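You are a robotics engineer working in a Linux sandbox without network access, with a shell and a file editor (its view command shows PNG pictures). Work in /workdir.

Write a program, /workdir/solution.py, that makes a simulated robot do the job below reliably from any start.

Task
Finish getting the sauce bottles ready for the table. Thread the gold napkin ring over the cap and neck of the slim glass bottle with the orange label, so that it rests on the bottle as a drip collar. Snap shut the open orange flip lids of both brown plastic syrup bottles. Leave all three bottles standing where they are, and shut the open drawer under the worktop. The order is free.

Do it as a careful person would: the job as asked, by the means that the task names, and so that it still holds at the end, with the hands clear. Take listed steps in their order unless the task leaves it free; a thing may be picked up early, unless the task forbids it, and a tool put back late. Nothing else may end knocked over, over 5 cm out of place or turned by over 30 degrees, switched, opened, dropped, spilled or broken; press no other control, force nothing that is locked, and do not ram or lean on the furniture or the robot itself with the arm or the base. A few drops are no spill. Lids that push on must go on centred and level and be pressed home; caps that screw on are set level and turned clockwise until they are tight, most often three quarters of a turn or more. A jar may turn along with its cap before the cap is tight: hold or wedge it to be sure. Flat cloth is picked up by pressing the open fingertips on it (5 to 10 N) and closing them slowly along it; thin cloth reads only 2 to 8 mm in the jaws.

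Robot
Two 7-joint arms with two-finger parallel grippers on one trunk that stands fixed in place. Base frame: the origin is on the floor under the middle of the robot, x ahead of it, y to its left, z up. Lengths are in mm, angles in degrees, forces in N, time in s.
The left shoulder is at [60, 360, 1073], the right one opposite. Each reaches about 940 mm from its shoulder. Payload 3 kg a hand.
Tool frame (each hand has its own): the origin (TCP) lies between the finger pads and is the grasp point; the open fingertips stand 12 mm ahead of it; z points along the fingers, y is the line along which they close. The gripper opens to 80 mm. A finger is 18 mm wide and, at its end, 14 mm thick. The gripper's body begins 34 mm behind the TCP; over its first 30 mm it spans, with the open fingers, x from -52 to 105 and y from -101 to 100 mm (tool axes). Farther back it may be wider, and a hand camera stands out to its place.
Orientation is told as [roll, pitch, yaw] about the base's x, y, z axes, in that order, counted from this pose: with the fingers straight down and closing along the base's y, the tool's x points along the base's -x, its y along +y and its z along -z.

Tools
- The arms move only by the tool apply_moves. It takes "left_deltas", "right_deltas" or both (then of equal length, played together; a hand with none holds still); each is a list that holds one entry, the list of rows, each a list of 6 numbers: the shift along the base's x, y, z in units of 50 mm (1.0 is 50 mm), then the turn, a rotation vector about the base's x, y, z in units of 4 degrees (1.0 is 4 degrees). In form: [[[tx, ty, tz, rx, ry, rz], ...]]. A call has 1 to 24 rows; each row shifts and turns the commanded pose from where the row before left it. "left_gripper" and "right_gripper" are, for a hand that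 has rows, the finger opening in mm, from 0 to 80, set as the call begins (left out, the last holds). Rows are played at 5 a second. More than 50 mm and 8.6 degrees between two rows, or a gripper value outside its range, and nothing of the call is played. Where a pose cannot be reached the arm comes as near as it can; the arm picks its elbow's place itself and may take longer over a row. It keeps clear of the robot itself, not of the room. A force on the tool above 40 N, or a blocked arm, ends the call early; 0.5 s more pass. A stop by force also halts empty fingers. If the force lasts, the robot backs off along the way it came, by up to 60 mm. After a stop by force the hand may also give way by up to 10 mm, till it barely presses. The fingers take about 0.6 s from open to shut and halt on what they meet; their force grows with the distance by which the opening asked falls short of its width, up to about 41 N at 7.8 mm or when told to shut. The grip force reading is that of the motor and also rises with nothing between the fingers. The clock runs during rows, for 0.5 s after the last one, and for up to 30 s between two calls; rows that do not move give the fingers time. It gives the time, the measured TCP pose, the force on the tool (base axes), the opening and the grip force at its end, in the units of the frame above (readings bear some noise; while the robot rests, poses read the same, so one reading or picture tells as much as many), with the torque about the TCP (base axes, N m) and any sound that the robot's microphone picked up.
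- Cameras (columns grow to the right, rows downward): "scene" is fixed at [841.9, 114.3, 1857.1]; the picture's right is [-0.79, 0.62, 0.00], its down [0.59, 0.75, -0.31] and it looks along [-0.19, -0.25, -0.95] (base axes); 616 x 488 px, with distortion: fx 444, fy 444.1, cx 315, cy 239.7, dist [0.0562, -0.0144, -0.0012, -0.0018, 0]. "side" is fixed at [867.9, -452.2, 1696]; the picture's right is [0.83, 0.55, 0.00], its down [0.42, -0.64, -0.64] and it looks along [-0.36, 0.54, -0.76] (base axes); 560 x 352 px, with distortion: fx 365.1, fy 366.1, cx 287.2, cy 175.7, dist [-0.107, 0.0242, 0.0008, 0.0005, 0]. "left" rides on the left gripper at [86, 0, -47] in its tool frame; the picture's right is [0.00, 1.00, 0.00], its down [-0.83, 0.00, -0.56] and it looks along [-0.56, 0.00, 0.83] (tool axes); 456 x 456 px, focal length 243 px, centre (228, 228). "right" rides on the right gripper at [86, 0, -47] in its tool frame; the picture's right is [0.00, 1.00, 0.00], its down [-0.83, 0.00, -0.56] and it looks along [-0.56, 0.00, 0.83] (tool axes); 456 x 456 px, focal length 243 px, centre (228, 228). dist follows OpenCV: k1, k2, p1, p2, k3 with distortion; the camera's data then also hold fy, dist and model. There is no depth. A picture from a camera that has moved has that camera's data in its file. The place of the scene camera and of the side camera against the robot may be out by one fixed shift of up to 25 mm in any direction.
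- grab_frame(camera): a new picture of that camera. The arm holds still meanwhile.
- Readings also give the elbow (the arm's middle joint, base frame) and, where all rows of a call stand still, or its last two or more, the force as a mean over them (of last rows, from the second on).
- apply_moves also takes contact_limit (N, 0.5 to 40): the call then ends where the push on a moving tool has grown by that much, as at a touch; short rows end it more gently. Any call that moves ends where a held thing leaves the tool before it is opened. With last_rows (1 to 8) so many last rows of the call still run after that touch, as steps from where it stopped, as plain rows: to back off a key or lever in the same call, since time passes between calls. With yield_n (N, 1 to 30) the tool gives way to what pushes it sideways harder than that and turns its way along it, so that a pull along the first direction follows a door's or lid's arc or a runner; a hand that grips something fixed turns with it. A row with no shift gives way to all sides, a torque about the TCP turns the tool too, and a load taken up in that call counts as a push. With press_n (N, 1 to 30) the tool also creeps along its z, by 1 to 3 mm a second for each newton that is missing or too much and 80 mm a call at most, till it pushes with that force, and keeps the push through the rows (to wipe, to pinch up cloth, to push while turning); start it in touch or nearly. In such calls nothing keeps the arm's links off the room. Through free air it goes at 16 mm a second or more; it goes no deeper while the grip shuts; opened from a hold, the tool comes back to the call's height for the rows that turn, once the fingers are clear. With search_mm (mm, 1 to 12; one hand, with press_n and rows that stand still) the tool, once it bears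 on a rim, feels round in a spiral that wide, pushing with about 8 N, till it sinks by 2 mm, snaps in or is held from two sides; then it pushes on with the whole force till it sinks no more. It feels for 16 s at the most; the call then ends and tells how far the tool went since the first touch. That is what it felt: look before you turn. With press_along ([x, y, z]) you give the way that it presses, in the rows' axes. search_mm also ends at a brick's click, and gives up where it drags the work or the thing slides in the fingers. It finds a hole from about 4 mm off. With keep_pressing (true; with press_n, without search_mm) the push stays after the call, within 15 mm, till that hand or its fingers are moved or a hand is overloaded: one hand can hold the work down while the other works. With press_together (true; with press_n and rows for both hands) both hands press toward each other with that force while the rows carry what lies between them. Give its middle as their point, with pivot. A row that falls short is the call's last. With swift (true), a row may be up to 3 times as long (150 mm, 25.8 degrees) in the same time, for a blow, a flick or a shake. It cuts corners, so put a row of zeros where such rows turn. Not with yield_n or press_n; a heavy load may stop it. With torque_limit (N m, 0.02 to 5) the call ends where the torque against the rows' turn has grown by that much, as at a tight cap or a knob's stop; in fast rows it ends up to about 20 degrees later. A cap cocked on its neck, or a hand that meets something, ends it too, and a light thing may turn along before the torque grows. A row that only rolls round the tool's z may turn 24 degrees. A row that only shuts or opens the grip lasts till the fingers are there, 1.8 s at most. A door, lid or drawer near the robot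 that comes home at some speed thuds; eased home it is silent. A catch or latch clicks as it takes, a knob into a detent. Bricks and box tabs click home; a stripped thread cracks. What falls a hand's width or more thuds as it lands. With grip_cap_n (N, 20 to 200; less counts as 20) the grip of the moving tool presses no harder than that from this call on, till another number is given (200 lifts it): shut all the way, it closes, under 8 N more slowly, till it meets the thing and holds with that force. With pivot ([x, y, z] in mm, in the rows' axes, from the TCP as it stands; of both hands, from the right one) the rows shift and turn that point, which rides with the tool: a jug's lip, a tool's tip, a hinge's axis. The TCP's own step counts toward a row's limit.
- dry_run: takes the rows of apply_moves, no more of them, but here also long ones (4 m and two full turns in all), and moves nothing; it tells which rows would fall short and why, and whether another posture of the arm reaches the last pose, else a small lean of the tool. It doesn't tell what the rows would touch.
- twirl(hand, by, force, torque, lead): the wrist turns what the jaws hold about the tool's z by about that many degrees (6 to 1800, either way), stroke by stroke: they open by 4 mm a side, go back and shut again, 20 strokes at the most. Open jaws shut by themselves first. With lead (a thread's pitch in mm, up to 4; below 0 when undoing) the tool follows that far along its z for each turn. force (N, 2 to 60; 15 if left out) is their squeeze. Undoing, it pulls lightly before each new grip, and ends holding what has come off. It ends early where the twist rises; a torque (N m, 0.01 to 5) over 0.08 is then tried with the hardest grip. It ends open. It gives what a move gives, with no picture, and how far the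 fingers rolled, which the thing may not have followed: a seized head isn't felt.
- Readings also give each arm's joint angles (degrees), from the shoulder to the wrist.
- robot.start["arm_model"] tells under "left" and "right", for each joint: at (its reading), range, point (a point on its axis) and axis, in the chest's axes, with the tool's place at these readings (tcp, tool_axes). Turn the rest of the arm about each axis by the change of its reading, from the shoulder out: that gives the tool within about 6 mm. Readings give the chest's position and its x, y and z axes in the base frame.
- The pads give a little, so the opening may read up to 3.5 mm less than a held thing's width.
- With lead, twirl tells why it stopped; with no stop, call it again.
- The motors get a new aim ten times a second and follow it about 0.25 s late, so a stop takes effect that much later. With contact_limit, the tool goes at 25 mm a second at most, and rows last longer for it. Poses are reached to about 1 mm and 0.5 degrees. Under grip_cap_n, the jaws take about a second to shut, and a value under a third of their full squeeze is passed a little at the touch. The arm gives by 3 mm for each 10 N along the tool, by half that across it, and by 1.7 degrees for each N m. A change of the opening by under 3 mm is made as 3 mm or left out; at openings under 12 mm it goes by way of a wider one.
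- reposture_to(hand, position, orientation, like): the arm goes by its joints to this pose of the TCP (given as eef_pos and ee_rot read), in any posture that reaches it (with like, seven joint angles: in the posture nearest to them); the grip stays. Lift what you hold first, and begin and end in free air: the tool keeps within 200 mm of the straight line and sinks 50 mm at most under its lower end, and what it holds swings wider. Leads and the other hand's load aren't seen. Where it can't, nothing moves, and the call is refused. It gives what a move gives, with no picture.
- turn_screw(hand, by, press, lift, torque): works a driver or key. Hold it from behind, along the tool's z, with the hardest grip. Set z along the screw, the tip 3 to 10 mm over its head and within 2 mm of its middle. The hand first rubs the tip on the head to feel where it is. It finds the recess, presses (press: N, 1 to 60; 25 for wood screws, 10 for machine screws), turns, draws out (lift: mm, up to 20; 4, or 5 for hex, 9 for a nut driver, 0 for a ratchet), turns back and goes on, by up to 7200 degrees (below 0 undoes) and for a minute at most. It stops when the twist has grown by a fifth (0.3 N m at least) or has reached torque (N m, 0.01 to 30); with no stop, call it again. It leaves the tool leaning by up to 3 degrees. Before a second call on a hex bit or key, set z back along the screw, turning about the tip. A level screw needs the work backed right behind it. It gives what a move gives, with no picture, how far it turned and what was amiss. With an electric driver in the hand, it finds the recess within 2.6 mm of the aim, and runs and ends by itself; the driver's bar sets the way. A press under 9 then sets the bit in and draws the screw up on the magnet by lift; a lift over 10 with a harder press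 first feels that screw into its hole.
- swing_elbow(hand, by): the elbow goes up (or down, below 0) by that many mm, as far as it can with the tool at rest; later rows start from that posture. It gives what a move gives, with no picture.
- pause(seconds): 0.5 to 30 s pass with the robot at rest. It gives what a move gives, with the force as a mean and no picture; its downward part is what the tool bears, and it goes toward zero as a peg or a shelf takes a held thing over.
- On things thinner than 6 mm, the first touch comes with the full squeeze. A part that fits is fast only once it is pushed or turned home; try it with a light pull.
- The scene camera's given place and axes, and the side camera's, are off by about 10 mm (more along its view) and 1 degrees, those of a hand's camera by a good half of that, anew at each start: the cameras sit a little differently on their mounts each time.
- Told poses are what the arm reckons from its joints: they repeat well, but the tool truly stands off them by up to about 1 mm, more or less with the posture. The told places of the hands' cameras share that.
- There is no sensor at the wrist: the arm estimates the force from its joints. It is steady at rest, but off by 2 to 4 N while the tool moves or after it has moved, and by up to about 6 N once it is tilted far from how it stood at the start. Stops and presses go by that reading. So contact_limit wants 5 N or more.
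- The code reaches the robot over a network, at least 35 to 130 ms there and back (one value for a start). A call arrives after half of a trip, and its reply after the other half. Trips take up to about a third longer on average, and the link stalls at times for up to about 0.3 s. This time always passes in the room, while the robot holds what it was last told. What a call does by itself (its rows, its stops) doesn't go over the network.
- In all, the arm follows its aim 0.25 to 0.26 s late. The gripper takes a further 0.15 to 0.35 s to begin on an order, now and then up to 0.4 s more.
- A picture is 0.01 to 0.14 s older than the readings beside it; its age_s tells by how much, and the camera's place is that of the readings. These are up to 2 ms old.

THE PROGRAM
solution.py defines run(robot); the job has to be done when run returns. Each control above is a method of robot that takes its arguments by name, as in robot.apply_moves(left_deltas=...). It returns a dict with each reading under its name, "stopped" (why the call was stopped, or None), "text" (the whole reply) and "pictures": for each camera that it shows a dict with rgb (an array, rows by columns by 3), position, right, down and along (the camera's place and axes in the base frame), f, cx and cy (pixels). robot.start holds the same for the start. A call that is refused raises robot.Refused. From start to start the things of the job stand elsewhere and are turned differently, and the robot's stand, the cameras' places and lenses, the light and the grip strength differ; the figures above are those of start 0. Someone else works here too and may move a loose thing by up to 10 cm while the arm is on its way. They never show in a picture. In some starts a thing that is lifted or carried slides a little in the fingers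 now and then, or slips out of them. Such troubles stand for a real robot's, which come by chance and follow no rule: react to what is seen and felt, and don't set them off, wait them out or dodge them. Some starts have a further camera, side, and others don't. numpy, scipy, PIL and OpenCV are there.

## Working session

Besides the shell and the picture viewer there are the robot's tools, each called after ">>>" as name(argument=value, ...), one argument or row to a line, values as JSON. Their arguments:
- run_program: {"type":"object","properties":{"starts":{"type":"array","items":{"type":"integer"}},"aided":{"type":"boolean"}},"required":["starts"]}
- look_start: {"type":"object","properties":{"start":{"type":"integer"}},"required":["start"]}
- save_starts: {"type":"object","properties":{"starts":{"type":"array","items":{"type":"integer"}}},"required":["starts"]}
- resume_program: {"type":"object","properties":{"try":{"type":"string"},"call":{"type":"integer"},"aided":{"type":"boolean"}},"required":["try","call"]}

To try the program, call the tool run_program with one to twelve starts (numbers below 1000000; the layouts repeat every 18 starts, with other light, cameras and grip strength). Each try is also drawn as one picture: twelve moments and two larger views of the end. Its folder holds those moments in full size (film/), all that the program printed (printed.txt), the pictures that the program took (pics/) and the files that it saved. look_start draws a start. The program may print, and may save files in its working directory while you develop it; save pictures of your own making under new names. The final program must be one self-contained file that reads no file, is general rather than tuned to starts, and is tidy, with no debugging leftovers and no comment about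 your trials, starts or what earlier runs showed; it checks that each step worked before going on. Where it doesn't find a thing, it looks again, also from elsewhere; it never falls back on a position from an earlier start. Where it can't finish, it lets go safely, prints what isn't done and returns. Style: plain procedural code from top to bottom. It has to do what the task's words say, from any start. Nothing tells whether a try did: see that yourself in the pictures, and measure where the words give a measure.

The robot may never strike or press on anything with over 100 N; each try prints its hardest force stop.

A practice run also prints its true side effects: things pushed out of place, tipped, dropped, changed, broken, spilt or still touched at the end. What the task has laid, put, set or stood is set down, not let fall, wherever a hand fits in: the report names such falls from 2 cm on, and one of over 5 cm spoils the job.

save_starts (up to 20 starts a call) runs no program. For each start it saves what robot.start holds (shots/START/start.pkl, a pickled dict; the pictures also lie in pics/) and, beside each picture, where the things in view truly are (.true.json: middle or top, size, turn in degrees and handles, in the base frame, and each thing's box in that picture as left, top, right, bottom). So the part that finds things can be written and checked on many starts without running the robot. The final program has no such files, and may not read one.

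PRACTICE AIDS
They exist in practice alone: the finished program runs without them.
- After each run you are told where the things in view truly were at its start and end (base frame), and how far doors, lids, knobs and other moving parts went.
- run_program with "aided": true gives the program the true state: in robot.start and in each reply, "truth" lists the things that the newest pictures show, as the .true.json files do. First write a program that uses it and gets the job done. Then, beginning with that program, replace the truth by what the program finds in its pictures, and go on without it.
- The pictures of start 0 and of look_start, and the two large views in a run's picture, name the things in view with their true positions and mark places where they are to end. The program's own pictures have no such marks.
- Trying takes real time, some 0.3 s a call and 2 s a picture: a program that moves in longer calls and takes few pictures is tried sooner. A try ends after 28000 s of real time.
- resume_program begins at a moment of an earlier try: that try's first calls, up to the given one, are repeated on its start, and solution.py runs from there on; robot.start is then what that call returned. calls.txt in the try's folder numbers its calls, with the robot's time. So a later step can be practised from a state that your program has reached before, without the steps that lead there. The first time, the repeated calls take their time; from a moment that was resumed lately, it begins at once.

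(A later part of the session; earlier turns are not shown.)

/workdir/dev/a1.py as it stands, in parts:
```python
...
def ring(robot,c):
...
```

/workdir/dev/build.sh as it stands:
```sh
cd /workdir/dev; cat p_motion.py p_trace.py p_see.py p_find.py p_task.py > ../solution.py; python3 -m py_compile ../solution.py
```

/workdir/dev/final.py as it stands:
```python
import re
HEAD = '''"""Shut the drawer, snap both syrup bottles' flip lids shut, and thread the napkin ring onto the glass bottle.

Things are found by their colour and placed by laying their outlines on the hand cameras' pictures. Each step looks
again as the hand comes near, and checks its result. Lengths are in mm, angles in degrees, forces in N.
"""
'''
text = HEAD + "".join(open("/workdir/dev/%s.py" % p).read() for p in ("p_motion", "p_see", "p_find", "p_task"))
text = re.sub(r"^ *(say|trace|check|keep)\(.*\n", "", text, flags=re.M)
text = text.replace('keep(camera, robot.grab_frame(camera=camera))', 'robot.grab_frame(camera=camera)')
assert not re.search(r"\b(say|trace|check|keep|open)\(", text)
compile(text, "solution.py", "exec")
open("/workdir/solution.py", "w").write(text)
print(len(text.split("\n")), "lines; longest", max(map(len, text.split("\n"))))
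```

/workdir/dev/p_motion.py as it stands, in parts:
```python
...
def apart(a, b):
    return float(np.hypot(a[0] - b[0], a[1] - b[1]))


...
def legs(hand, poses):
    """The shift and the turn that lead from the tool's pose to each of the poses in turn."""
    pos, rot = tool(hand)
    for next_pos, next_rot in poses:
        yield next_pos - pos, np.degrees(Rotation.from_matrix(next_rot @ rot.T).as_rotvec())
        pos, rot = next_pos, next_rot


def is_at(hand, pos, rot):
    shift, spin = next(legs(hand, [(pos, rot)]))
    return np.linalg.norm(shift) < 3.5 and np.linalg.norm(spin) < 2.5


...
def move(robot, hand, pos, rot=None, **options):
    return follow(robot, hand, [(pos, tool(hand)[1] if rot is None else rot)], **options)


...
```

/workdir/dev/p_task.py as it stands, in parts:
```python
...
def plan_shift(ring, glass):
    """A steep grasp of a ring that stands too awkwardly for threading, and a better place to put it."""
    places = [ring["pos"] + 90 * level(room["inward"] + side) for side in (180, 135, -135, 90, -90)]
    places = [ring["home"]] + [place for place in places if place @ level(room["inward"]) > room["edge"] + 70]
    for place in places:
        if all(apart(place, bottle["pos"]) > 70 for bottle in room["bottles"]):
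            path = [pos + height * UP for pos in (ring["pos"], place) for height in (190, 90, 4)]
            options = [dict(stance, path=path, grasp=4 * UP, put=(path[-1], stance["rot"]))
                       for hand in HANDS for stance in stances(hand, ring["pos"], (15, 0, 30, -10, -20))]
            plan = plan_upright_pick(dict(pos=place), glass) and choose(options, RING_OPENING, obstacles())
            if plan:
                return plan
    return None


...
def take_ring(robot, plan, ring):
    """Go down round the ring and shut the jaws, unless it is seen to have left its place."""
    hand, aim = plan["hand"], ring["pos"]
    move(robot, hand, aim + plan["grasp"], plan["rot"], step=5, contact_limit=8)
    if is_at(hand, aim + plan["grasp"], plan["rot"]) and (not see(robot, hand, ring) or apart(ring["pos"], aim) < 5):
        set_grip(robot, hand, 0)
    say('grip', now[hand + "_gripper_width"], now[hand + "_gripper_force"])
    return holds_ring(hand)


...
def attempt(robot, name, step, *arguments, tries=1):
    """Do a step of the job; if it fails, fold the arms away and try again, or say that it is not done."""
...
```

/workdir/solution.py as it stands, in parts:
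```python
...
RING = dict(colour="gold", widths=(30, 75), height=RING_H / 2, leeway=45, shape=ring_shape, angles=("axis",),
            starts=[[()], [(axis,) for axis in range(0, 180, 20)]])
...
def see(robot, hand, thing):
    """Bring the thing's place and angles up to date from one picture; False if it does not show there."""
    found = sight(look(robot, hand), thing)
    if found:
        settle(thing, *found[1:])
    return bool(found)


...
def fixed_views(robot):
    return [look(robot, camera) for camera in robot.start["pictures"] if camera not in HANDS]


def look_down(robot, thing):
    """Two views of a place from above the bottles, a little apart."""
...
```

```bash
cd /workdir; grep -n "dry" runs/024_start*/printed.txt | cut -c1-330; tail -22 runs/024_start1009/trace.txt | cut -c1-260
```

```text
way [950, 950, 1115, 1115, 1145]
dry 9 every row is in reach
   r 267.0 [837.9, 41.3, 1138.8] err 0.6 q [11, 44, 24, 66, -15, 25, -184] sw 35 F [1.3, 1.8, 0.3] w 45.0   
  pic 52 right lower_over_bottle>see_held
   held 87 [-2.8, -0.5, 7.1] 45.0
   ERR napkin ring [-1.6, 0.7, 0.0] 4
   sight glass | 87 [876.9, 70.5, 1096.4] []
   ERR tangy sauce bottle [-1.1, 1.5, 0.4] 0
   r 269.3 [872.0, 66.3, 1138.8] err 3.0 q [21, 65, 21, 28, -13, 42, -188] sw 1 F [1.2, 1.4, -0.4] w 45.0   ['right hand out of reach, approached as far as the arm can: row 5 (row 5: the arm is stretched; short by 3.0 mm']
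dry 1 every row is in reach
  pic 53 right lower_over_bottle>see_held
   held 86 [-2.2, -0.8, 6.9] 45.0
   ERR napkin ring [-1.5, 1.1, -0.4] 3
   r 270.8 [873.1, 67.6, 1130.9] err 1.3 q [22, 65, 17, 27, -8, 41, -190] sw 0 F [2.4, 0.8, -0.5] w 45.0   
   r 276.0 [876.5, 67.7, 1038.8] err 2.3 q [21, 63, 14, 45, -6, 25, -190] sw 12 F [1.1, 0.0, 0.7] w 45.0 {'contact_limit': 7}  
   r 279.3 [874.7, 67.4, 1126.6] err 1.8 q [23, 66, 14, 26, -6, 41, -190] sw -1 F [1.0, 0.2, -0.2] w 62.0   
   r 280.4 [865.3, 62.2, 1166.5] err 1.3 q [23, 57, 11, 36, -2, 40, -190] sw 5 F [0.7, 1.1, 0.6] w 62.0   
   r 281.4 [836.9, 41.6, 1167.1] err 1.0 q [18, 42, 13, 63, -1, 28, -191] sw 18 F [1.5, 1.7, 0.5] w 62.0   
  pic 54 right thread_ring>is_on_bottle
collar 45 [-2.6, -0.9, 0.0]
   r 282.5 [836.6, 41.3, 1234.8] err 1.7 q [19, 43, 14, 51, -2, 39, -190] sw 13 F [1.2, 0.7, 0.9] w 62.0   
   r 287.7 [373.5, -295.7, 1403.2] err 0.4 q [10, -31, 1, 98, 0, 112, 0] sw -4 F [1.1, 1.0, 0.1] w 62.0 swing  
```

```bash
cd /workdir; cat dev/p_trace.py; cat dev/t_plan.py; cat dev/t_base.py; cat dev/p_tip.py
```

```text
import pickle
LOG=[];TR=open('trace.txt','w')
def say(*a):
    print(*[np.round(x,1).tolist() if isinstance(x,(np.ndarray,float,np.floating)) else x for x in a],file=TR);TR.flush()
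def trace(h,target,extra=''):
    q=np.array(now[h+'_joint angles'])
    say('  ',h[0],now['t'],now[h+'_eef_pos'],'err',float(np.linalg.norm(tool(h)[0]-target)),'q',[round(x) for x in q],'sw',round(elbow_swing(h,q)),'F',now[h+'_wrist_force'],'w',now[h+'_gripper_width'],extra or '',(now['stopped'] or '')[:70],[l[:110] for l in now['text'].split('\n') if not l.startswith(('left_','right_','left joints','right joints','t:','chest','stopped'))] or '')
def keep(cam,r):
    import inspect
    tag='>'.join(f.function for f in inspect.stack()[2:5][::-1] if f.function not in('look','run','attempt','<listcomp>'))
    for c in ([cam] if cam else r['pictures']):
        LOG.append((tag if cam else 'start',c,dict(pictures={c:r['pictures'][c]},truth=r.get('truth',[]),shift={h:arms[h].get('camera_shift') for h in arms},state={k:v for k,v in now.items() if k not in('truth','pictures','arm_model')})))
        with open('log.pkl','ab') as f: pickle.dump(LOG[-1],f)
        say('  pic',len(LOG)-1,c,tag)
    return r
def check(thing):
    name=dict(syrup_shape='flip lid',glass_shape='tangy sauce bottle',ring_shape='napkin ring',handle_shape='top end drawer')[thing['shape'].__name__]
    out=[]
    for t in LOG[-1][2]['truth']:
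        if t['name'].endswith(name):
            a=0
            if 'pivot' in t: left=np.cross(UP,t['axis']);p=np.array(t['pivot'])+19*left-UP;a=np.array([wrap(thing['hinge']-bearing(-left)),thing['lid']-t['now']])
            elif 'handles' in t: p=np.array(t['handles'][0]);a=wrap(thing['inward']-bearing(-np.array(t['axis'])))
            elif 'ring' in name: p=np.array(t['centre']);a=t.get('tilt')
            else: p=np.r_[t['centre'][:2],1096]
            out.append((np.linalg.norm(thing['pos']-p),thing['pos']-p,a))
    if out: say('   ERR',name,*min(out,key=lambda o:o[0])[1:])
exec(open('t_base.py').read())
exec(open('/workdir/dev/p_task.py').read())
import json,re
rng=np.random.default_rng(int(sys.argv[1]))
LAY={}
for d in sorted(glob.glob('/workdir/runs/01[34]_*')):
    n=int(d.split('start')[1]);L=readlog(d);T={}
    for t,c,r in L:
        for x in r['truth']:
            if x['name'] in('napkin ring','tangy sauce bottle') or 'flip lid' in x['name']: T.setdefault(x['name'],x)
    LAY[n]=(true_things(list(T.values()),inward_of(L)),inward_of(L))
bad=0;tot=0;gaps=[]
for n,(T,inw) in sorted(LAY.items()):
    st=pickle.load(open(f'/workdir/shots/{n}/start.pkl','rb'))
    for h in HANDS: arms[h]=read_arm(st,h)
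    B=[dict(pos=p,hinge=a[0],lid=0) for k,p,a in T if k=='syrup'];g=[dict(pos=p) for k,p,a in T if k=='glass'][0];r0=[p for k,p,a in T if k=='ring'][0]
    room.update(bottles=B+[g],top=910,inward=inw,edge=B[0]['pos']@level(inw)-205)
    out=[]
    for i in range(int(sys.argv[2])):
        while True:
            p=r0+rng.uniform(30,100)*level(rng.uniform(0,360))
            if all(apart(p,b['pos'])>(62 if 'lid' in b else 55) for b in room['bottles']) and p@level(inw)>(680 if abs(inw)<20 else 680): break
        t=time.process_time();pl=plan_upright_pick(dict(pos=p),g);tot+=1
        if pl is None:
            pl=plan_shift(dict(pos=p,home=r0),g);bad+=pl is None
            out.append(('S' if pl else 'X',p[:2].round().tolist(),[round(apart(p,b['pos'])) for b in room['bottles']],pl and (pl['tilt'],round(pl['gap']),pl['put'][0].round().tolist()),round(time.process_time()-t)))
    print(n,out,flush=True) if out else 0
print(bad,tot)
from data import *
import time,sys
def say(*a):pass
def trace(*a):pass
def check(*a):pass
exec(open('/workdir/dev/p_motion.py').read());exec(open('/workdir/dev/p_see.py').read())
np.set_printoptions(precision=1,suppress=True,linewidth=200)
START={}
def setstate(r):
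    now.clear();now.update(r['state'])
def begin():
    for h in HANDS: arms[h]=dict(camera_shift=np.zeros(3))
def true_things(T,inward):
    out=[]
    for t in T:
        if 'flip lid' in t['name']:
            left=level(inward+90);out.append(('syrup',np.array(t['pivot'])+19*left-UP,(bearing(-left),t['now'])))
        if t['name']=='tangy sauce bottle': out.append(('glass',np.r_[t['centre'][:2],1096],()))
        if t['name']=='napkin ring': out.append(('ring',np.array(t['centre']),()))
        if t['name']=='top end drawer': out.append(('handle',np.array(t['handles'][0]),(inward,)))
    return out
def inward_of(L): return bearing(-np.array(named(L[0][2]['truth'],'top end drawer')[0]['axis']))
KIND=dict(syrup=SYRUP,glass=GLASS,ring=RING,handle=HANDLE);room['bottles']=[]
def px(v,P):
    d=(np.atleast_2d(P)-v['origin'])@v['matrix'].T;return d[:,:2]/d[:,2:]
def tile(p,v,colour,parts,pos,text,size=300):
    lens = np.array([[p["f"], 0, p["cx"]], [0, p.get("fy", p["f"]), p["cy"]], [0, 0, 1]])
    rgb = cv2.undistort(p["rgb"], lens, np.array(p.get("dist", np.zeros(5))))
    c=px(v,pos)[0];half=max(25,60*v['focal']/((pos-v['origin'])@unit(v['matrix'][2])));k=size/2/half
    A=np.array([[k,0,size/2-k*c[0]],[0,k,size/2-k*c[1]]])
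    im=cv2.warpAffine(rgb[:,:,::-1].copy(),A,(size,size),flags=cv2.INTER_CUBIC)
    m=cv2.warpAffine(v[colour]*255,A,(size,size))>127
    cv2.drawContours(im,cv2.findContours(np.uint8(m),cv2.RETR_LIST,cv2.CHAIN_APPROX_NONE)[0],-1,(255,0,0),1)
    for part in parts: cv2.polylines(im,[cv2.convexHull(np.int32(16*(px(v,part+pos)@A[:,:2].T+A[:,2])))],True,(0,255,0),1,cv2.LINE_AA,4)
    cv2.putText(im,text,(3,14),0,.45,(0,0,255),1,cv2.LINE_AA);return im
def sheet(ims,n=6,path='/tmp/v.png'):
    ims=list(ims)
    while len(ims)%n: ims.append(np.zeros_like(ims[0]))
    cv2.imwrite(path,np.vstack([np.hstack(ims[i:i+n]) for i in range(0,len(ims),n)]))
def calib(L):
    begin()
    for h in HANDS:
        E=[(r) for t,c,r in L if c==h and r['state'][h+'_gripper_width']>79][:4]
        setstate(E[-1]);s=camera_shift(h,[r['pictures'][h] for r in E])
        if s is None: print('no calib',h)
        else: arms[h]['camera_shift']=s
def all_truth(L):
    out={}
    for t,c,r in L[:4]:
        if t=='start':
            for k,p,a in true_things(r['truth'],inward_of(L)): out[(k,tuple(p.round()))]=(k,p,a)
    return list(out.values())


def tip_over(robot, ring, views):
    find(robot, ring, views)
    ring["pos"][2] = room["top"] + ring["height"]
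    def planner(ring):
        options = []
        for hand in HANDS:
            path = [ring["pos"] + h * UP for h in (190, 90, 2)]
            ss = [dict(s, path=path[2:], cost=abs(s["cost"] - 12 * (int(ring["pos"][0]) % 3))) for s in stances(hand, ring["pos"], (55, 50, 45))]
            t = choose(ss, RING_OPENING, obstacles())
            if t:
                options += [dict(s, path=path, grasp=2 * UP, tipped=t) for s in stances(hand, ring["pos"], (t["tilt"] - 72,))]
        plan = choose(options, RING_OPENING, obstacles())
        if plan is None: raise Trouble("cannot tip")
        plan["views"] = [(plan["grasp"] + h * UP, RING_OPENING) for h in (240, 110, 40)]
        return plan
    plan = close_in(robot, ring, planner)
    hand = plan["hand"]
    take_ring(robot, plan, ring)
    set_down(robot, hand, ring["pos"] + 17 * UP, plan["tipped"]["rot"])
    set_grip(robot, hand, RING_OPENING)
    rise(robot, hand, travel_height())
    say("TIPPED")


def run(robot):
    note(robot.start)
    keep(None, robot.start)
    arms.update({hand: read_arm(robot.start, hand) for hand in HANDS})
    left, right = (arms[hand]["tcp"] for hand in HANDS)
    room.update(bottles=[], levels=[], inward=bearing(left + right), top=min(left[2], right[2]) - GLASS_H - 70)
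    views = first_views(robot)
    syrups, glass = [dict(SYRUP), dict(SYRUP)], dict(GLASS)
    syrups = [s for s in syrups if attempt(robot, "shutting a syrup bottle's lid", find_bottle, s, views)]
    has_glass = attempt(robot, "threading the napkin ring", find_bottle, glass, views)
    room["inward"] = wrap(syrups[0]["hinge"] + 90)
    ring = dict(RING)
    attempt(robot, "tip", tip_over, ring, views)
    attempt(robot, "threading the napkin ring", thread_ring, dict(RING), glass, look_down(robot, ring) + fixed_views(robot))
    for hand in HANDS:
        attempt(robot, "folding the %s arm away" % hand, rest, hand)
```

```bash
cd /workdir/dev; python3 - <<'E'
import re
s=open('p_motion.py').read()
s=s.replace('''def is_at(hand, pos, rot):
    shift, spin = next(legs(hand, [(pos, rot)]))
    return np.linalg.norm(shift) < 3.5 and np.linalg.norm(spin) < 2.5
''','''def is_at(hand, pos, rot, within=6):
    shift, spin = next(legs(hand, [(pos, rot)]))
    return np.linalg.norm(shift) < within and np.linalg.norm(spin) < 2.5
''')
open('p_motion.py','w').write(s)
s=open('p_task.py').read()
s=s.replace('''    hand, aim = plan["hand"], ring["pos"]
    move(robot, hand, aim + plan["grasp"], plan["rot"], step=5, contact_limit=8)
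    if is_at(hand, aim + plan["grasp"], plan["rot"]) and (not see(robot, hand, ring) or apart(ring["pos"], aim) < 5):
''','''    hand, aim, rot = plan["hand"], ring["pos"], plan["rot"]
    move(robot, hand, aim + plan["grasp"], rot, step=5, contact_limit=8)
    if is_at(hand, aim + plan["grasp"], rot, 3.5) and (not see(robot, hand, ring) or apart(ring["pos"], aim) < 5):
''')
s=s.replace("for side in (180, 135, -135, 90, -90)]","for side in (180, 135, -135, 90, -90, 45, -45)]")
open('p_task.py','w').write(s)
s=open('p_tip.py').read()
s=s.replace('room.update(bottles=[], levels=[], inward','room.update(bottles=[], levels=[], edge=np.inf, inward')
s=s.replace('attempt(robot, "threading the napkin ring", thread_ring, dict(RING), glass, look_down(robot, ring) + fixed_views(robot))','attempt(robot, "threading the napkin ring", thread_ring, dict(RING), glass, look_down(robot, ring) + fixed_views(robot), tries=2)')
open('p_tip.py','w').write(s)
E
grep -n "edge" p_task.py; sed -n 75,90p p_task.py; sh build.sh; cat p_tip.py >> ../solution.py; python3 -m py_compile ../solution.py && echo ok
```

```text
81:        room["edge"] = handle["pos"] @ inward
89:def lowest_edge(rot):
90:    """From the TCP to the middle of the fingertips' lowest edge."""
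103:    return [point - lowest_edge(rot) for point in points]
199:    places = [ring["home"]] + [place for place in places if place @ level(room["inward"]) > room["edge"] + 70]
371:    room.update(bottles=[], levels=[], edge=np.inf)
        go(robot, hand, tool(hand)[0] - 50 * inward)
        rot = attitude(handle["inward"], 12, 0)
        handle["pos"] = first + travel * inward
        go(robot, hand, within_reach(hand, handle["pos"] - 100 * inward + 110 * UP, rot), rot, grip=80)
        if not see(robot, hand, handle) or (handle["pos"] - first) @ inward < max(travel - 12, 10):
            raise Trouble("it was not seen to stay shut")
        room["edge"] = handle["pos"] @ inward
    finally:
        if tool(hand)[0][2] < room["top"]:
            move(robot, hand, tool(hand)[0] - 40 * inward)
        rise(robot, hand, room["top"] + 60)
        move(robot, hand, entry, attitude(handle["inward"], 0, 0))


def lowest_edge(rot):
    """From the TCP to the middle of the fingertips' lowest edge."""
ok
```

>>> run_program(
  starts=[0,5,7,10],
  aided=true,
)

```text
start 0: the program ran to its end; ended at 119 s after 79 calls; force stops 0; side effects: none; picture: runs/025_start0/film.png
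truly, at the start (base frame, mm): napkin ring middle [751.0, 254.0, 924.0], turned 160.0 degrees; tangy sauce bottle middle [708.0, 27.0, 1001.0], turned 57.0 degrees; top end drawer middle [703.0, -258.0, 796.0], slid to 140.0 (shut 0.0, open 420.0); maple flavour bottle flip lid middle [820.0, 156.0, 1094.0], turned to 110.0 degrees (shut 0.0, open 150.0); second maple flavour bottle flip lid middle [830.0, -224.0, 1094.0], turned to 110.0 degrees (shut 0.0, open 150.0); lid middle [708.0, 27.0, 1087.0], turned 57.0 degrees; maple flavour bottle middle [820.0, 185.0, 993.0], turned 180.0 degrees
truly, at the end (base frame, mm): napkin ring middle [708.0, 27.0, 1032.0], turned 132.0 degrees; tangy sauce bottle middle [708.0, 27.0, 1001.0], turned 57.0 degrees; top end drawer middle [703.0, -258.0, 796.0], slid to 140.0 (shut 0.0, open 420.0); maple flavour bottle flip lid middle [820.0, 156.0, 1094.0], turned to 110.0 degrees (shut 0.0, open 150.0); second maple flavour bottle flip lid middle [830.0, -224.0, 1094.0], turned to 110.0 degrees (shut 0.0, open 150.0)
truly, parts that move: top end drawer slides from 0 (shut) to 420 (open) mm: 140 at the start, 140 to 140 on the way, 140 at the end; maple flavour bottle flip lid turns from 0 (shut) to 150 (open) degrees: 110 at the start, 110 to 110 on the way, 110 at the end; second maple flavour bottle flip lid turns from 0 (shut) to 150 (open) degrees: 110 at the start, 110 to 110 on the way, 110 at the end; hob plus key slides from 0 (shut) to 2 (open) mm: -0 at the start, -0 to -0 on the way, -0 at the end; hob minus key slides from 0 (shut) to 2 (open) mm: -0 at the start, -0 to -0 on the way, -0 at the end; blender speed dial turns from 0 (shut) to 120 (open) degrees: 0 at the start, 0 to 0 on the way, 0 at the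 end; right pan cupboard door turns from 0 (shut) to 100 (open) degrees: 0 at the start, 0 to 0 on the way, 0 at the end
Not done: tip (cannot tip)

start 5: the program ran to its end; ended at 195 s after 148 calls; force stops 0; side effects: none; picture: runs/025_start5/film.png
truly, at the start (base frame, mm): napkin ring middle [571.0, 651.0, 924.0], turned 110.0 degrees; tangy sauce bottle middle [482.0, 449.0, 1001.0], turned 21.0 degrees; top end drawer middle [680.0, 315.0, 796.0], slid to 140.0 (shut 0.0, open 420.0); maple flavour bottle flip lid middle [469.0, 690.0, 1094.0], turned to 110.0 degrees (shut 0.0, open 150.0); second maple flavour bottle flip lid middle [745.0, 429.0, 1094.0], turned to 110.0 degrees (shut 0.0, open 150.0); lid middle [482.0, 449.0, 1087.0], turned 21.0 degrees
truly, at the end (base frame, mm): napkin ring middle [482.0, 449.0, 1032.0], turned 102.0 degrees; tangy sauce bottle middle [482.0, 449.0, 1001.0], turned 21.0 degrees; top end drawer middle [680.0, 315.0, 796.0], slid to 140.0 (shut 0.0, open 420.0); maple flavour bottle flip lid middle [469.0, 690.0, 1094.0], turned to 110.0 degrees (shut 0.0, open 150.0); second maple flavour bottle flip lid middle [745.0, 429.0, 1094.0], turned to 110.0 degrees (shut 0.0, open 150.0); lid middle [482.0, 449.0, 1087.0], turned 21.0 degrees
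truly, parts that move: top end drawer slides from 0 (shut) to 420 (open) mm: 140 at the start, 140 to 140 on the way, 140 at the end; maple flavour bottle flip lid turns from 0 (shut) to 150 (open) degrees: 110 at the start, 110 to 110 on the way, 110 at the end; second maple flavour bottle flip lid turns from 0 (shut) to 150 (open) degrees: 110 at the start, 110 to 110 on the way, 110 at the end; hob plus key slides from 0 (shut) to 2 (open) mm: -0 at the start, -0 to -0 on the way, -0 at the end; hob minus key slides from 0 (shut) to 2 (open) mm: -0 at the start, -0 to -0 on the way, -0 at the end; blender speed dial turns from 0 (shut) to 120 (open) degrees: 0 at the start, 0 to 0 on the way, 0 at the end
Not done: tip (cannot tip)

start 7: the program ran to its end; ended at 171 s after 92 calls; force stops 0; side effects: none; picture: runs/025_start7/film.png
truly, at the start (base frame, mm): napkin ring middle [713.0, -76.0, 924.0], turned -156.0 degrees; tangy sauce bottle middle [912.0, 97.0, 1001.0], turned 82.0 degrees; top end drawer middle [703.0, -258.0, 796.0], slid to 140.0 (shut 0.0, open 420.0); maple flavour bottle flip lid middle [820.0, 156.0, 1094.0], turned to 110.0 degrees (shut 0.0, open 150.0); second maple flavour bottle flip lid middle [830.0, -224.0, 1094.0], turned to 110.0 degrees (shut 0.0, open 150.0); maple flavour bottle middle [820.0, 185.0, 993.0], turned 180.0 degrees; lid middle [912.0, 97.0, 1087.0], turned 82.0 degrees; maple flavour bottle middle [830.0, -195.0, 993.0], turned 180.0 degrees
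truly, at the end (base frame, mm): napkin ring middle [913.0, 97.0, 1032.0], turned -158.0 degrees; tangy sauce bottle middle [912.0, 97.0, 1001.0], turned 82.0 degrees; top end drawer middle [703.0, -258.0, 796.0], slid to 140.0 (shut 0.0, open 420.0); maple flavour bottle flip lid middle [820.0, 156.0, 1094.0], turned to 110.0 degrees (shut 0.0, open 150.0); second maple flavour bottle flip lid middle [830.0, -224.0, 1094.0], turned to 110.0 degrees (shut 0.0, open 150.0)
truly, parts that move: top end drawer slides from 0 (shut) to 420 (open) mm: 140 at the start, 140 to 140 on the way, 140 at the end; maple flavour bottle flip lid turns from 0 (shut) to 150 (open) degrees: 110 at the start, 110 to 110 on the way, 110 at the end; second maple flavour bottle flip lid turns from 0 (shut) to 150 (open) degrees: 110 at the start, 110 to 110 on the way, 110 at the end; hob plus key slides from 0 (shut) to 2 (open) mm: -0 at the start, -0 to -0 on the way, -0 at the end; hob minus key slides from 0 (shut) to 2 (open) mm: -0 at the start, -0 to -0 on the way, -0 at the end; blender speed dial turns from 0 (shut) to 120 (open) degrees: 0 at the start, 0 to 0 on the way, 0 at the end; third end drawer slides from 0 (shut) to 420 (open) mm: 0 at the start, 0 to 0 on the way, 0 at the end
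Not done: tip (cannot tip)

start 10: the program ran to its end; ended at 192 s after 123 calls; force stops 0; side effects: napkin ring tipped; picture: runs/025_start10/film.png
truly, at the start (base frame, mm): napkin ring middle [710.0, 261.0, 924.0], turned -47.0 degrees; tangy sauce bottle middle [860.0, 50.0, 1001.0], turned 174.0 degrees; top end drawer middle [703.0, -258.0, 796.0], slid to 140.0 (shut 0.0, open 420.0); maple flavour bottle flip lid middle [820.0, 156.0, 1094.0], turned to 110.0 degrees (shut 0.0, open 150.0); second maple flavour bottle flip lid middle [830.0, -224.0, 1094.0], turned to 110.0 degrees (shut 0.0, open 150.0); maple flavour bottle middle [820.0, 185.0, 993.0], turned 180.0 degrees
truly, at the end (base frame, mm): napkin ring middle [860.0, 50.0, 1032.0], turned -86.0 degrees; tangy sauce bottle middle [860.0, 50.0, 1001.0], turned 174.0 degrees; top end drawer middle [703.0, -258.0, 796.0], slid to 140.0 (shut 0.0, open 420.0); maple flavour bottle flip lid middle [820.0, 156.0, 1094.0], turned to 110.0 degrees (shut 0.0, open 150.0); second maple flavour bottle flip lid middle [830.0, -224.0, 1094.0], turned to 110.0 degrees (shut 0.0, open 150.0)
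truly, parts that move: top end drawer slides from 0 (shut) to 420 (open) mm: 140 at the start, 140 to 140 on the way, 140 at the end; maple flavour bottle flip lid turns from 0 (shut) to 150 (open) degrees: 110 at the start, 110 to 110 on the way, 110 at the end; second maple flavour bottle flip lid turns from 0 (shut) to 150 (open) degrees: 110 at the start, 110 to 110 on the way, 110 at the end; blender speed dial turns from 0 (shut) to 120 (open) degrees: 0 at the start, 0 to 0 on the way, 0 at the end; hob plus key slides from 0 (shut) to 2 (open) mm: -0 at the start, -0 to -0 on the way, -0 at the end; hob minus key slides from 0 (shut) to 2 (open) mm: -0 at the start, -0 to -0 on the way, -0 at the end; right pan cupboard door turns from 0 (shut) to 100 (open) degrees: 0 at the start, 0 to 0 on the way, 0 at the end; far back ring key slides from 0 (shut) to 2 (open) mm: -0 at the start, -0 to -0 on the way, -0 at the end
```

```bash
cd /workdir; sed -n '/TROUBLE tip/,$p' runs/025_start5/trace.txt | cut -c1-210 | grep -v "^   sight\|  pic" | head -120
```

```text
TROUBLE tip cannot tip
   l 80.0 [607.7, 543.8, 1201.0] err 1.2 q [-18, -15, -1, 131, -9, 24, -168] sw 1 F [-1.1, 2.0, 1.8] w 62.0   
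   l 81.4 [570.2, 634.6, 1201.4] err 1.3 q [-18, -15, -10, 131, 2, 24, -187] sw 16 F [1.1, 1.1, 2.0] w 62.0   
likely ring | 225 [631.1, 607.7, 933.6] []
   ERR napkin ring [1.1, 1.7, 9.6] 0
   l 83.7 [609.3, 544.8, 1200.6] err 1.1 q [-19, -15, 0, 131, -8, 24, -168] sw 0 F [0.6, 1.2, 1.9] w 62.0   
   l 85.1 [570.5, 635.0, 1201.2] err 0.9 q [-16, -15, -12, 131, 1, 24, -187] sw 19 F [0.0, 0.9, 1.1] w 62.0   
   ERR napkin ring [0.4, 1.0, 5.5] 0
pick plan left 35.4 40 8.4 [-12.6, 19.5, -19.0, 121.4, -97.7, -1.7, -74.6] th 36.1 40 1 160.8
   l 90.1 [624.6, 604.3, 1166.2] err 1.2 q [-24, -7, 0, 127, -22, 22, -150] sw 0 F [0.9, 1.4, 0.6] w 62.0   
   l 90.9 [626.2, 603.2, 1172.1] err 0.8 q [-23, -7, 0, 126, -20, 23, -153] sw 0 F [0.8, 3.1, -0.1] w 62.0 {'left_gripper': 62}  
   ERR napkin ring [-0.2, 1.5, 0.0] 0
   l 93.1 [625.0, 603.5, 1041.7] err 0.6 q [-25, 4, -2, 132, -46, 6, -128] sw -1 F [-0.6, 1.2, 1.0] w 62.0 {'left_gripper': 62}  
   ERR napkin ring [-0.8, 0.6, 0.0] 0
   l 94.7 [624.4, 603.3, 971.8] err 0.3 q [-23, 13, -8, 127, -79, 2, -96] sw -8 F [0.3, 1.1, -1.1] w 62.0 {'left_gripper': 62}  
   ERR napkin ring [-1.2, 0.3, 0.0] 0
   l 97.3 [623.7, 602.7, 932.4] err 0.4 q [-21, 18, -10, 122, -98, 1, -76] sw -14 F [-0.5, 0.6, 1.8] w 62.0 {'contact_limit': 8}  
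   ERR napkin ring [-1.7, -0.6, 0.0] 0
grip 42.2 37.5
way [952, 952, 1087, 1087, 1102, 1102, 1117, 1117, 1132, 1132, 1147]
dry 15 every row is in reach
   l 101.6 [623.0, 602.6, 1040.4] err 277.6 q [-28, 4, 0, 132, -48, 7, -127] sw 0 F [0.5, 2.1, 0.6] w 15.8  stopped in row 7 (left hand): the held thing left the tool; the comman 
   l 105.3 [622.6, 602.2, 1126.4] err 0.7 q [-26, -5, 2, 130, -26, 17, -147] sw -1 F [0.7, 1.4, 1.3] w 62.2   
   l 106.3 [622.5, 602.1, 1166.5] err 0.5 q [-24, -7, 1, 127, -21, 22, -151] sw -1 F [0.7, 1.4, 1.6] w 62.2   
   l 108.3 [440.0, 421.4, 1164.8] err 1.5 q [-15, -52, 10, 161, -18, 36, -138] sw -65 F [0.7, 2.5, 0.2] w 62.2   
collar 0 [12.8, -4.7, 0.0]
   l 109.6 [391.8, 385.2, 1165.7] err 0.4 q [-10, -64, 13, 166, -14, 45, -137] sw -113 F [0.8, 1.5, 1.9] w 62.2   
collar 0 [153.4, 40.0, 0.0]
   l 111.8 [606.9, 541.3, 1201.4] err 0.5 q [-9, -16, -9, 131, -13, 25, -165] sw 14 F [-0.7, 1.4, 3.0] w 62.2   
   l 113.2 [567.2, 633.3, 1201.4] err 0.4 q [-7, -17, -21, 132, -5, 23, -182] sw 34 F [-0.5, 3.0, 0.6] w 62.2   
likely ring | 224 [636.7, 594.6, 932.7] []
   ERR napkin ring [0.7, 1.6, 8.7] 0
   l 115.7 [613.4, 531.7, 1200.1] err 1.1 q [-10, -15, -7, 131, -12, 24, -166] sw 10 F [0.4, 1.8, 1.3] w 62.2   
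   l 117.0 [576.1, 623.6, 1201.9] err 0.9 q [-7, -16, -20, 131, -3, 24, -184] sw 30 F [0.6, 1.0, 3.1] w 62.2   
   ERR napkin ring [0.1, 1.0, 5.7] 0
pick plan left 26.1 0 32.0 [-23.1, 22.1, -0.3, 110.6, 0.2, 47.3, -177.4] th None None None None
   l 126.7 [636.5, 595.7, 1165.9] err 1.7 q [-6, 12, -18, 90, 3, 79, -178] sw -13 F [-1.0, 0.1, -1.4] w 62.2   
   l 127.5 [635.1, 594.0, 1168.1] err 1.0 q [-6, 11, -18, 90, 3, 79, -178] sw -13 F [-1.2, 0.4, -0.6] w 62.2 {'left_gripper': 62}  
   ERR napkin ring [-0.2, 1.1, 0.0] 0
   l 130.4 [636.7, 593.0, 1038.0] err 1.4 q [-7, 15, -16, 104, 5, 62, -179] sw -17 F [0.4, 0.3, 0.4] w 62.2 {'left_gripper': 62}  
   ERR napkin ring [-0.7, 0.5, 0.0] 0
   l 132.0 [635.5, 594.1, 968.2] err 0.7 q [-8, 19, -15, 109, 6, 52, -180] sw -21 F [-0.1, -0.1, 0.4] w 62.2 {'left_gripper': 62}  
   ERR napkin ring [-1.2, -0.1, 0.0] 0
   l 134.7 [634.2, 592.8, 927.3] err 1.0 q [-9, 22, -14, 111, 7, 47, -181] sw -22 F [-0.4, -0.6, -1.0] w 62.2 {'contact_limit': 8}  
   ERR napkin ring [-1.2, -0.5, 0.0] 0
grip 42.7 37.7
way [947]
dry 4 every row is in reach
   l 138.9 [630.2, 606.9, 953.0] err 0.2 q [-10, 21, -14, 110, 6, 51, -182] sw -21 F [0.5, 1.2, -0.9] w 41.4   
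   l 140.5 [630.5, 606.9, 948.0] err 23.0 q [-10, 21, -14, 110, 6, 50, -182] sw -21 F [-0.2, 2.4, 1.3] w 41.4 {'contact_limit': 6} stopped in row 4 (left hand): the force on the tool changed by as much 
   l 145.3 [630.4, 606.9, 1126.0] err 0.1 q [-10, 12, -14, 96, 3, 73, -179] sw -11 F [0.3, 0.5, 0.0] w 62.4   
   l 146.4 [630.4, 607.1, 1166.5] err 0.5 q [-11, 11, -14, 90, 3, 79, -179] sw -10 F [0.2, 0.1, -0.3] w 62.4   
   l 148.4 [612.0, 529.6, 1200.4] err 0.7 q [-8, -15, -8, 131, -13, 24, -165] sw 13 F [-0.5, 1.4, 1.4] w 62.4   
   l 149.8 [573.8, 622.0, 1200.9] err 0.5 q [-6, -16, -21, 132, -4, 24, -182] sw 33 F [0.5, 0.4, 0.1] w 62.4   
likely ring | 228 [632.8, 609.9, 933.1] []
   ERR napkin ring [0.8, 1.9, 9.1] 0
   l 152.1 [611.4, 546.2, 1201.0] err 0.2 q [-8, -15, -10, 130, -14, 25, -164] sw 14 F [1.5, 1.2, 2.3] w 62.4   
   l 153.5 [571.6, 636.8, 1201.4] err 1.0 q [-6, -16, -22, 131, -5, 24, -182] sw 33 F [0.3, 0.4, 0.4] w 62.4   
   ERR napkin ring [0.1, 1.2, 4.7] 0
pick plan left 35.5 40 7.6 [-11.3, 20.0, -20.6, 121.1, -96.6, -2.2, -75.3] th 36.1 40 1 160.8
   l 158.5 [627.0, 607.4, 1165.4] err 1.8 q [-13, -6, -11, 126, -24, 22, -149] sw 6 F [0.2, 2.8, 0.9] w 62.4   
   l 159.4 [627.4, 604.7, 1172.1] err 1.1 q [-12, -7, -11, 126, -23, 23, -150] sw 7 F [-0.5, 2.6, -0.1] w 62.4 {'left_gripper': 62}  
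   ERR napkin ring [-0.6, 1.5, 0.0] 0
   l 161.6 [626.2, 606.1, 1042.3] err 0.4 q [-15, 4, -13, 132, -44, 6, -130] sw -5 F [0.3, 2.1, 1.7] w 62.4 {'left_gripper': 62}  
   ERR napkin ring [-1.1, 1.0, 0.0] 0
   l 163.1 [626.2, 605.8, 972.5] err 0.6 q [-7, 14, -25, 128, -72, -1, -100] sw -28 F [0.2, 1.5, 1.8] w 62.4 {'left_gripper': 62}  
   ERR napkin ring [-1.4, 0.4, 0.0] 0
   l 165.8 [624.7, 605.2, 931.8] err 1.0 q [-4, 21, -29, 121, -96, -5, -75] sw -45 F [0.8, 1.6, 1.8] w 62.4 {'contact_limit': 8}  
   ERR napkin ring [-2.1, 0.1, 0.0] 0
grip 42.1 37.9
way [951, 951, 1086, 1086, 1101, 1101, 1116, 1116, 1131, 1131, 1146]
dry 15 every row is in reach
   l 175.2 [440.0, 419.8, 1140.4] err 0.8 q [-7, -50, 2, 163, -32, 36, -127] sw -14 F [0.9, 2.7, 1.5] w 42.0   
   held 88 [2.9, -1.0, 11.0] 42.0
   ERR napkin ring [-2.1, 1.1, 0.8] 1
   ERR tangy sauce bottle [-2.4, 1.2, 0.0] 0
   l 177.2 [472.7, 444.1, 1138.3] err 0.4 q [-9, -41, 0, 158, -35, 30, -128] sw 0 F [0.6, 1.9, 0.9] w 42.0   
dry 1 every row is in reach
   held 87 [2.5, -1.0, 10.9] 42.0
   ERR napkin ring [-1.7, 0.2, 1.6] 1
   l 178.8 [472.9, 444.1, 1130.8] err 0.1 q [-10, -40, 0, 159, -36, 29, -127] sw -1 F [-0.7, 1.6, 2.0] w 42.0   
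   l 184.0 [473.3, 443.6, 1039.8] err 0.6 q [-23, -31, 9, 165, -50, 12, -111] sw -28 F [0.8, 2.0, 3.6] w 42.0 {'contact_limit': 7}  
   l 187.3 [472.8, 444.1, 1125.4] err 0.9 q [-10, -40, 0, 160, -36, 28, -126] sw -2 F [1.1, 1.8, 0.0] w 62.0   
   l 188.3 [472.9, 444.0, 1166.2] err 0.2 q [-7, -43, -1, 156, -33, 35, -130] sw 5 F [-0.8, 1.8, 1.0] w 62.0   
   l 189.3 [439.3, 420.8, 1166.5] err 0.5 q [-5, -51, 1, 160, -31, 40, -129] sw -5 F [1.2, 2.6, 1.8] w 62.0   
collar 50 [1.1, 1.2, 0.0]
   l 190.6 [439.1, 420.5, 1236.2] err 0.4 q [-3, -52, 1, 151, -27, 49, -134] sw -6 F [-0.1, 0.8, 0.6] w 62.0   
   l 194.6 [366.2, 451.5, 1402.6] err 0.7 q [-16, -31, 0, 99, 0, 112, 0] sw 0 F [0.7, 0.6, -0.4] w 62.0 swing  
```

```bash
cd /workdir; sed -n '/^grip/,$p' runs/025_start10/trace.txt | cut -c1-210 | grep -v "^   sight\|  pic" | head -90
```

```text
grip 43.5 40.9
way [946, 946, 1066]
dry 6 every row is in reach
   l 94.3 [711.2, 262.2, 966.0] err 0.7 q [8, 20, 0, 130, -2, -14, -179] sw 0 F [-1.2, -2.7, 3.1] w 43.2   
   l 96.9 [711.0, 262.7, 938.7] err 0.4 q [8, 24, 0, 130, -2, -18, -178] sw 0 F [-0.4, -1.7, 1.8] w 43.2 {'contact_limit': 6}  
   l 99.9 [710.9, 262.3, 1165.8] err 0.7 q [8, 0, 0, 123, 1, 12, -181] sw 0 F [-1.1, -0.7, 0.6] w 62.3   
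TIPPED
   l 100.8 [658.3, 220.3, 1201.1] err 0.8 q [10, -9, 4, 125, -6, 24, -171] sw -3 F [0.3, -0.7, 3.7] w 62.3   
   l 102.3 [674.0, 318.7, 1201.5] err 0.4 q [10, -9, -6, 124, 5, 25, -189] sw 5 F [0.6, -0.2, 3.1] w 62.3   
likely ring | 213 [703.9, 260.1, 928.5] [-5.3]
   ERR napkin ring [-0.1, 0.1, -2.5] 90
   l 104.5 [651.3, 217.2, 1202.0] err 0.9 q [10, -10, 3, 126, -7, 25, -170] sw -3 F [-0.4, -0.5, 2.1] w 62.3   
   l 106.0 [667.5, 317.0, 1201.0] err 0.8 q [11, -10, -7, 126, 5, 24, -189] sw 7 F [-0.3, -1.9, 2.1] w 62.3   
   ERR napkin ring [-0.1, -0.6, -8.3] 90
pick plan left -6.4 -10 25.2 [8.7, 31.5, 0.0, 92.2, 0.4, 66.2, -177.9] th None None None None
   l 110.0 [703.9, 259.1, 1167.9] err 1.6 q [12, 26, -4, 66, 2, 98, -179] sw -4 F [-1.3, -1.2, -0.3] w 62.3   
   l 110.8 [703.3, 259.0, 1174.0] err 1.5 q [11, 26, -4, 65, 2, 99, -179] sw -4 F [-1.0, -1.2, -1.6] w 62.3 {'left_gripper': 62}  
   l 113.0 [704.4, 260.2, 1046.5] err 1.5 q [11, 26, -3, 85, 2, 79, -178] sw -4 F [0.7, -0.1, -0.5] w 62.3 {'left_gripper': 62}  
   ERR napkin ring [1.8, -0.3, -6.6] 90
   l 114.4 [705.6, 259.8, 975.3] err 0.2 q [10, 29, -2, 90, 1, 71, -178] sw -3 F [-0.2, -0.1, 0.5] w 62.3 {'left_gripper': 62}  
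   ERR napkin ring [1.0, -0.2, -6.6] 90
   l 116.9 [704.8, 259.6, 934.4] err 1.0 q [12, 32, -4, 92, 2, 66, -179] sw -7 F [0.1, -0.9, -0.6] w 62.3 {'contact_limit': 8}  
   ERR napkin ring [1.2, 0.3, -6.6] 90
grip 42.6 41.0
way [955]
dry 4 every row is in reach
   l 122.3 [703.8, 259.2, 960.1] err 0.3 q [10, 19, -1, 130, 1, -8, -181] sw -2 F [-0.3, -1.6, 1.3] w 42.6   
   l 125.0 [704.2, 258.8, 937.9] err 5.6 q [10, 22, 0, 129, 1, -11, -180] sw -1 F [-1.2, -1.5, 3.3] w 42.6 {'contact_limit': 6} stopped in row 10 (left hand): the force on the tool changed by as muc 
   l 130.0 [703.9, 259.2, 1126.7] err 0.5 q [4, 2, 4, 124, 0, 14, -180] sw 1 F [-0.3, -2.3, 0.8] w 62.6   
   l 131.5 [704.3, 258.9, 1166.3] err 0.5 q [4, -1, 4, 121, 1, 20, -180] sw 0 F [-1.2, -1.3, 1.6] w 62.6   
   l 133.2 [652.7, 218.5, 1201.4] err 0.8 q [6, -10, 8, 126, -5, 24, -172] sw -7 F [-0.6, -1.4, 2.0] w 62.6   
   l 134.5 [668.9, 316.1, 1201.7] err 0.8 q [7, -10, -2, 125, 7, 24, -190] sw 2 F [0.8, -0.3, 1.7] w 62.6   
likely ring | 225 [696.4, 260.9, 921.5] []
   ERR napkin ring [-0.6, 0.9, -2.5] 180
   l 136.9 [644.4, 219.1, 1201.5] err 0.7 q [7, -11, 7, 127, -5, 24, -171] sw -7 F [-0.4, 0.6, 1.9] w 62.6   
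   l 138.3 [659.5, 317.1, 1201.5] err 0.2 q [8, -11, -4, 127, 6, 24, -190] sw 5 F [-1.5, -2.8, 3.3] w 62.6   
   ERR napkin ring [-0.2, -0.7, 4.0] 180
pick plan right 40.2 45 35.9 [46.3, 58.8, -3.5, 65.8, -4.8, 10.6, -170.2] th 27.1 45 1 24.4
   l 142.4 [659.2, 317.3, 1236.6] err 0.4 q [8, -12, -4, 124, 5, 29, -189] sw 5 F [-0.1, -1.1, 0.3] w 62.6   
   l 147.6 [371.9, 285.3, 1403.9] err 1.3 q [13, -31, 0, 98, 0, 112, 0] sw -2 F [1.1, -1.4, -1.1] w 62.6 swing  
   r 152.6 [541.7, -165.3, 1292.6] err 0.5 q [25, -29, -3, 133, -3, 31, -178] sw 10 F [-0.7, 1.6, -1.1] w 80.0 swing  
   r 155.9 [694.7, 257.0, 1167.1] err 1.3 q [39, 46, 10, 53, -16, 37, -168] sw 11 F [1.0, -0.5, -2.8] w 80.0   
   r 157.2 [693.2, 256.8, 1170.8] err 0.8 q [39, 46, 11, 53, -16, 37, -168] sw 11 F [1.8, 0.2, -2.7] w 62.1 {'right_gripper': 62}  
   ERR napkin ring [-1.0, -0.5, 0.4] 180
   r 159.2 [693.2, 256.6, 1041.7] err 0.6 q [38, 50, 8, 65, -20, 21, -163] sw 13 F [0.3, -1.0, -1.9] w 62.1 {'right_gripper': 62}  
   ERR napkin ring [-1.2, 1.1, 0.4] 180
   r 160.6 [693.3, 258.7, 971.5] err 0.6 q [39, 56, 6, 65, -22, 15, -160] sw 11 F [1.1, -0.7, -0.1] w 62.1 {'right_gripper': 62}  
   ERR napkin ring [-1.2, 1.4, 0.4] 180
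   r 163.3 [692.6, 259.0, 930.9] err 0.5 q [40, 59, 5, 64, -24, 12, -158] sw 9 F [0.9, -1.0, -0.2] w 62.1 {'contact_limit': 8}  
   ERR napkin ring [-1.5, 1.9, 0.4] 180
grip 42.6 41.5
way [950, 950, 1040, 1040, 1055, 1055, 1070, 1070, 1130, 1130, 1145]
dry 15 every row is in reach
   r 172.3 [815.2, 26.1, 1139.8] err 1.0 q [18, 36, 13, 75, -14, 25, -172] sw 19 F [-0.4, -0.7, -1.2] w 42.6   
   held 87 [-0.4, -1.6, 7.1] 42.6
   ERR napkin ring [-1.3, 2.7, 0.5] 179
   ERR tangy sauce bottle [-1.4, 1.8, 0.4] 0
   r 174.1 [854.8, 48.6, 1138.7] err 1.2 q [20, 50, 12, 52, -14, 34, -174] sw 13 F [-1.4, -0.9, -1.2] w 42.6   
dry 1 every row is in reach
   held 88 [-1.1, -1.2, 8.4] 42.6
   ERR napkin ring [-1.1, 2.0, 0.9] 179
   r 175.5 [854.6, 47.8, 1130.2] err 1.1 q [20, 49, 12, 54, -14, 33, -174] sw 14 F [-1.6, -0.2, -0.2] w 42.6   
   r 180.6 [855.3, 48.0, 1040.5] err 1.0 q [20, 53, 11, 61, -16, 22, -172] sw 16 F [0.0, -1.7, -1.5] w 42.6 {'contact_limit': 7}  
   r 184.0 [854.8, 47.8, 1126.2] err 0.6 q [21, 49, 11, 54, -13, 32, -175] sw 13 F [-0.1, -1.0, -0.6] w 61.4   
   r 185.0 [854.5, 47.9, 1165.4] err 1.0 q [21, 50, 12, 48, -13, 38, -176] sw 11 F [0.7, -0.5, -2.0] w 61.4   
   r 186.1 [814.2, 28.4, 1167.3] err 1.1 q [18, 35, 12, 72, -13, 28, -172] sw 18 F [-0.5, -0.5, -1.2] w 61.4   
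collar 49 [0.3, -0.4, 0.0]
   r 187.4 [814.2, 28.9, 1235.1] err 1.3 q [18, 36, 14, 62, -12, 38, -174] sw 16 F [0.4, -0.6, -1.5] w 61.4   
   r 192.2 [356.8, -240.2, 1402.4] err 0.6 q [21, -31, 1, 98, 0, 112, 0] sw -3 F [0.2, 1.9, 1.6] w 61.4 swing  
```

```bash
cd /workdir; python3 dev/final.py; cp solution.py dev/v2.py; python3 -m pyflakes solution.py 2>&1 | head; grep -n "truth\|pickle\|open(" solution.py; python3 -c "
for n in [3601,3602,3603,3605,3607,3608,3611,3613,3600,3604,3606,3609]: print(n,n%18,end='; ')"
```

```text
1093 lines; longest 120
python3.13: No module named pyflakes
3601 1; 3602 2; 3603 3; 3605 5; 3607 7; 3608 8; 3611 11; 3613 13; 3600 0; 3604 4; 3606 6; 3609 9; 
```

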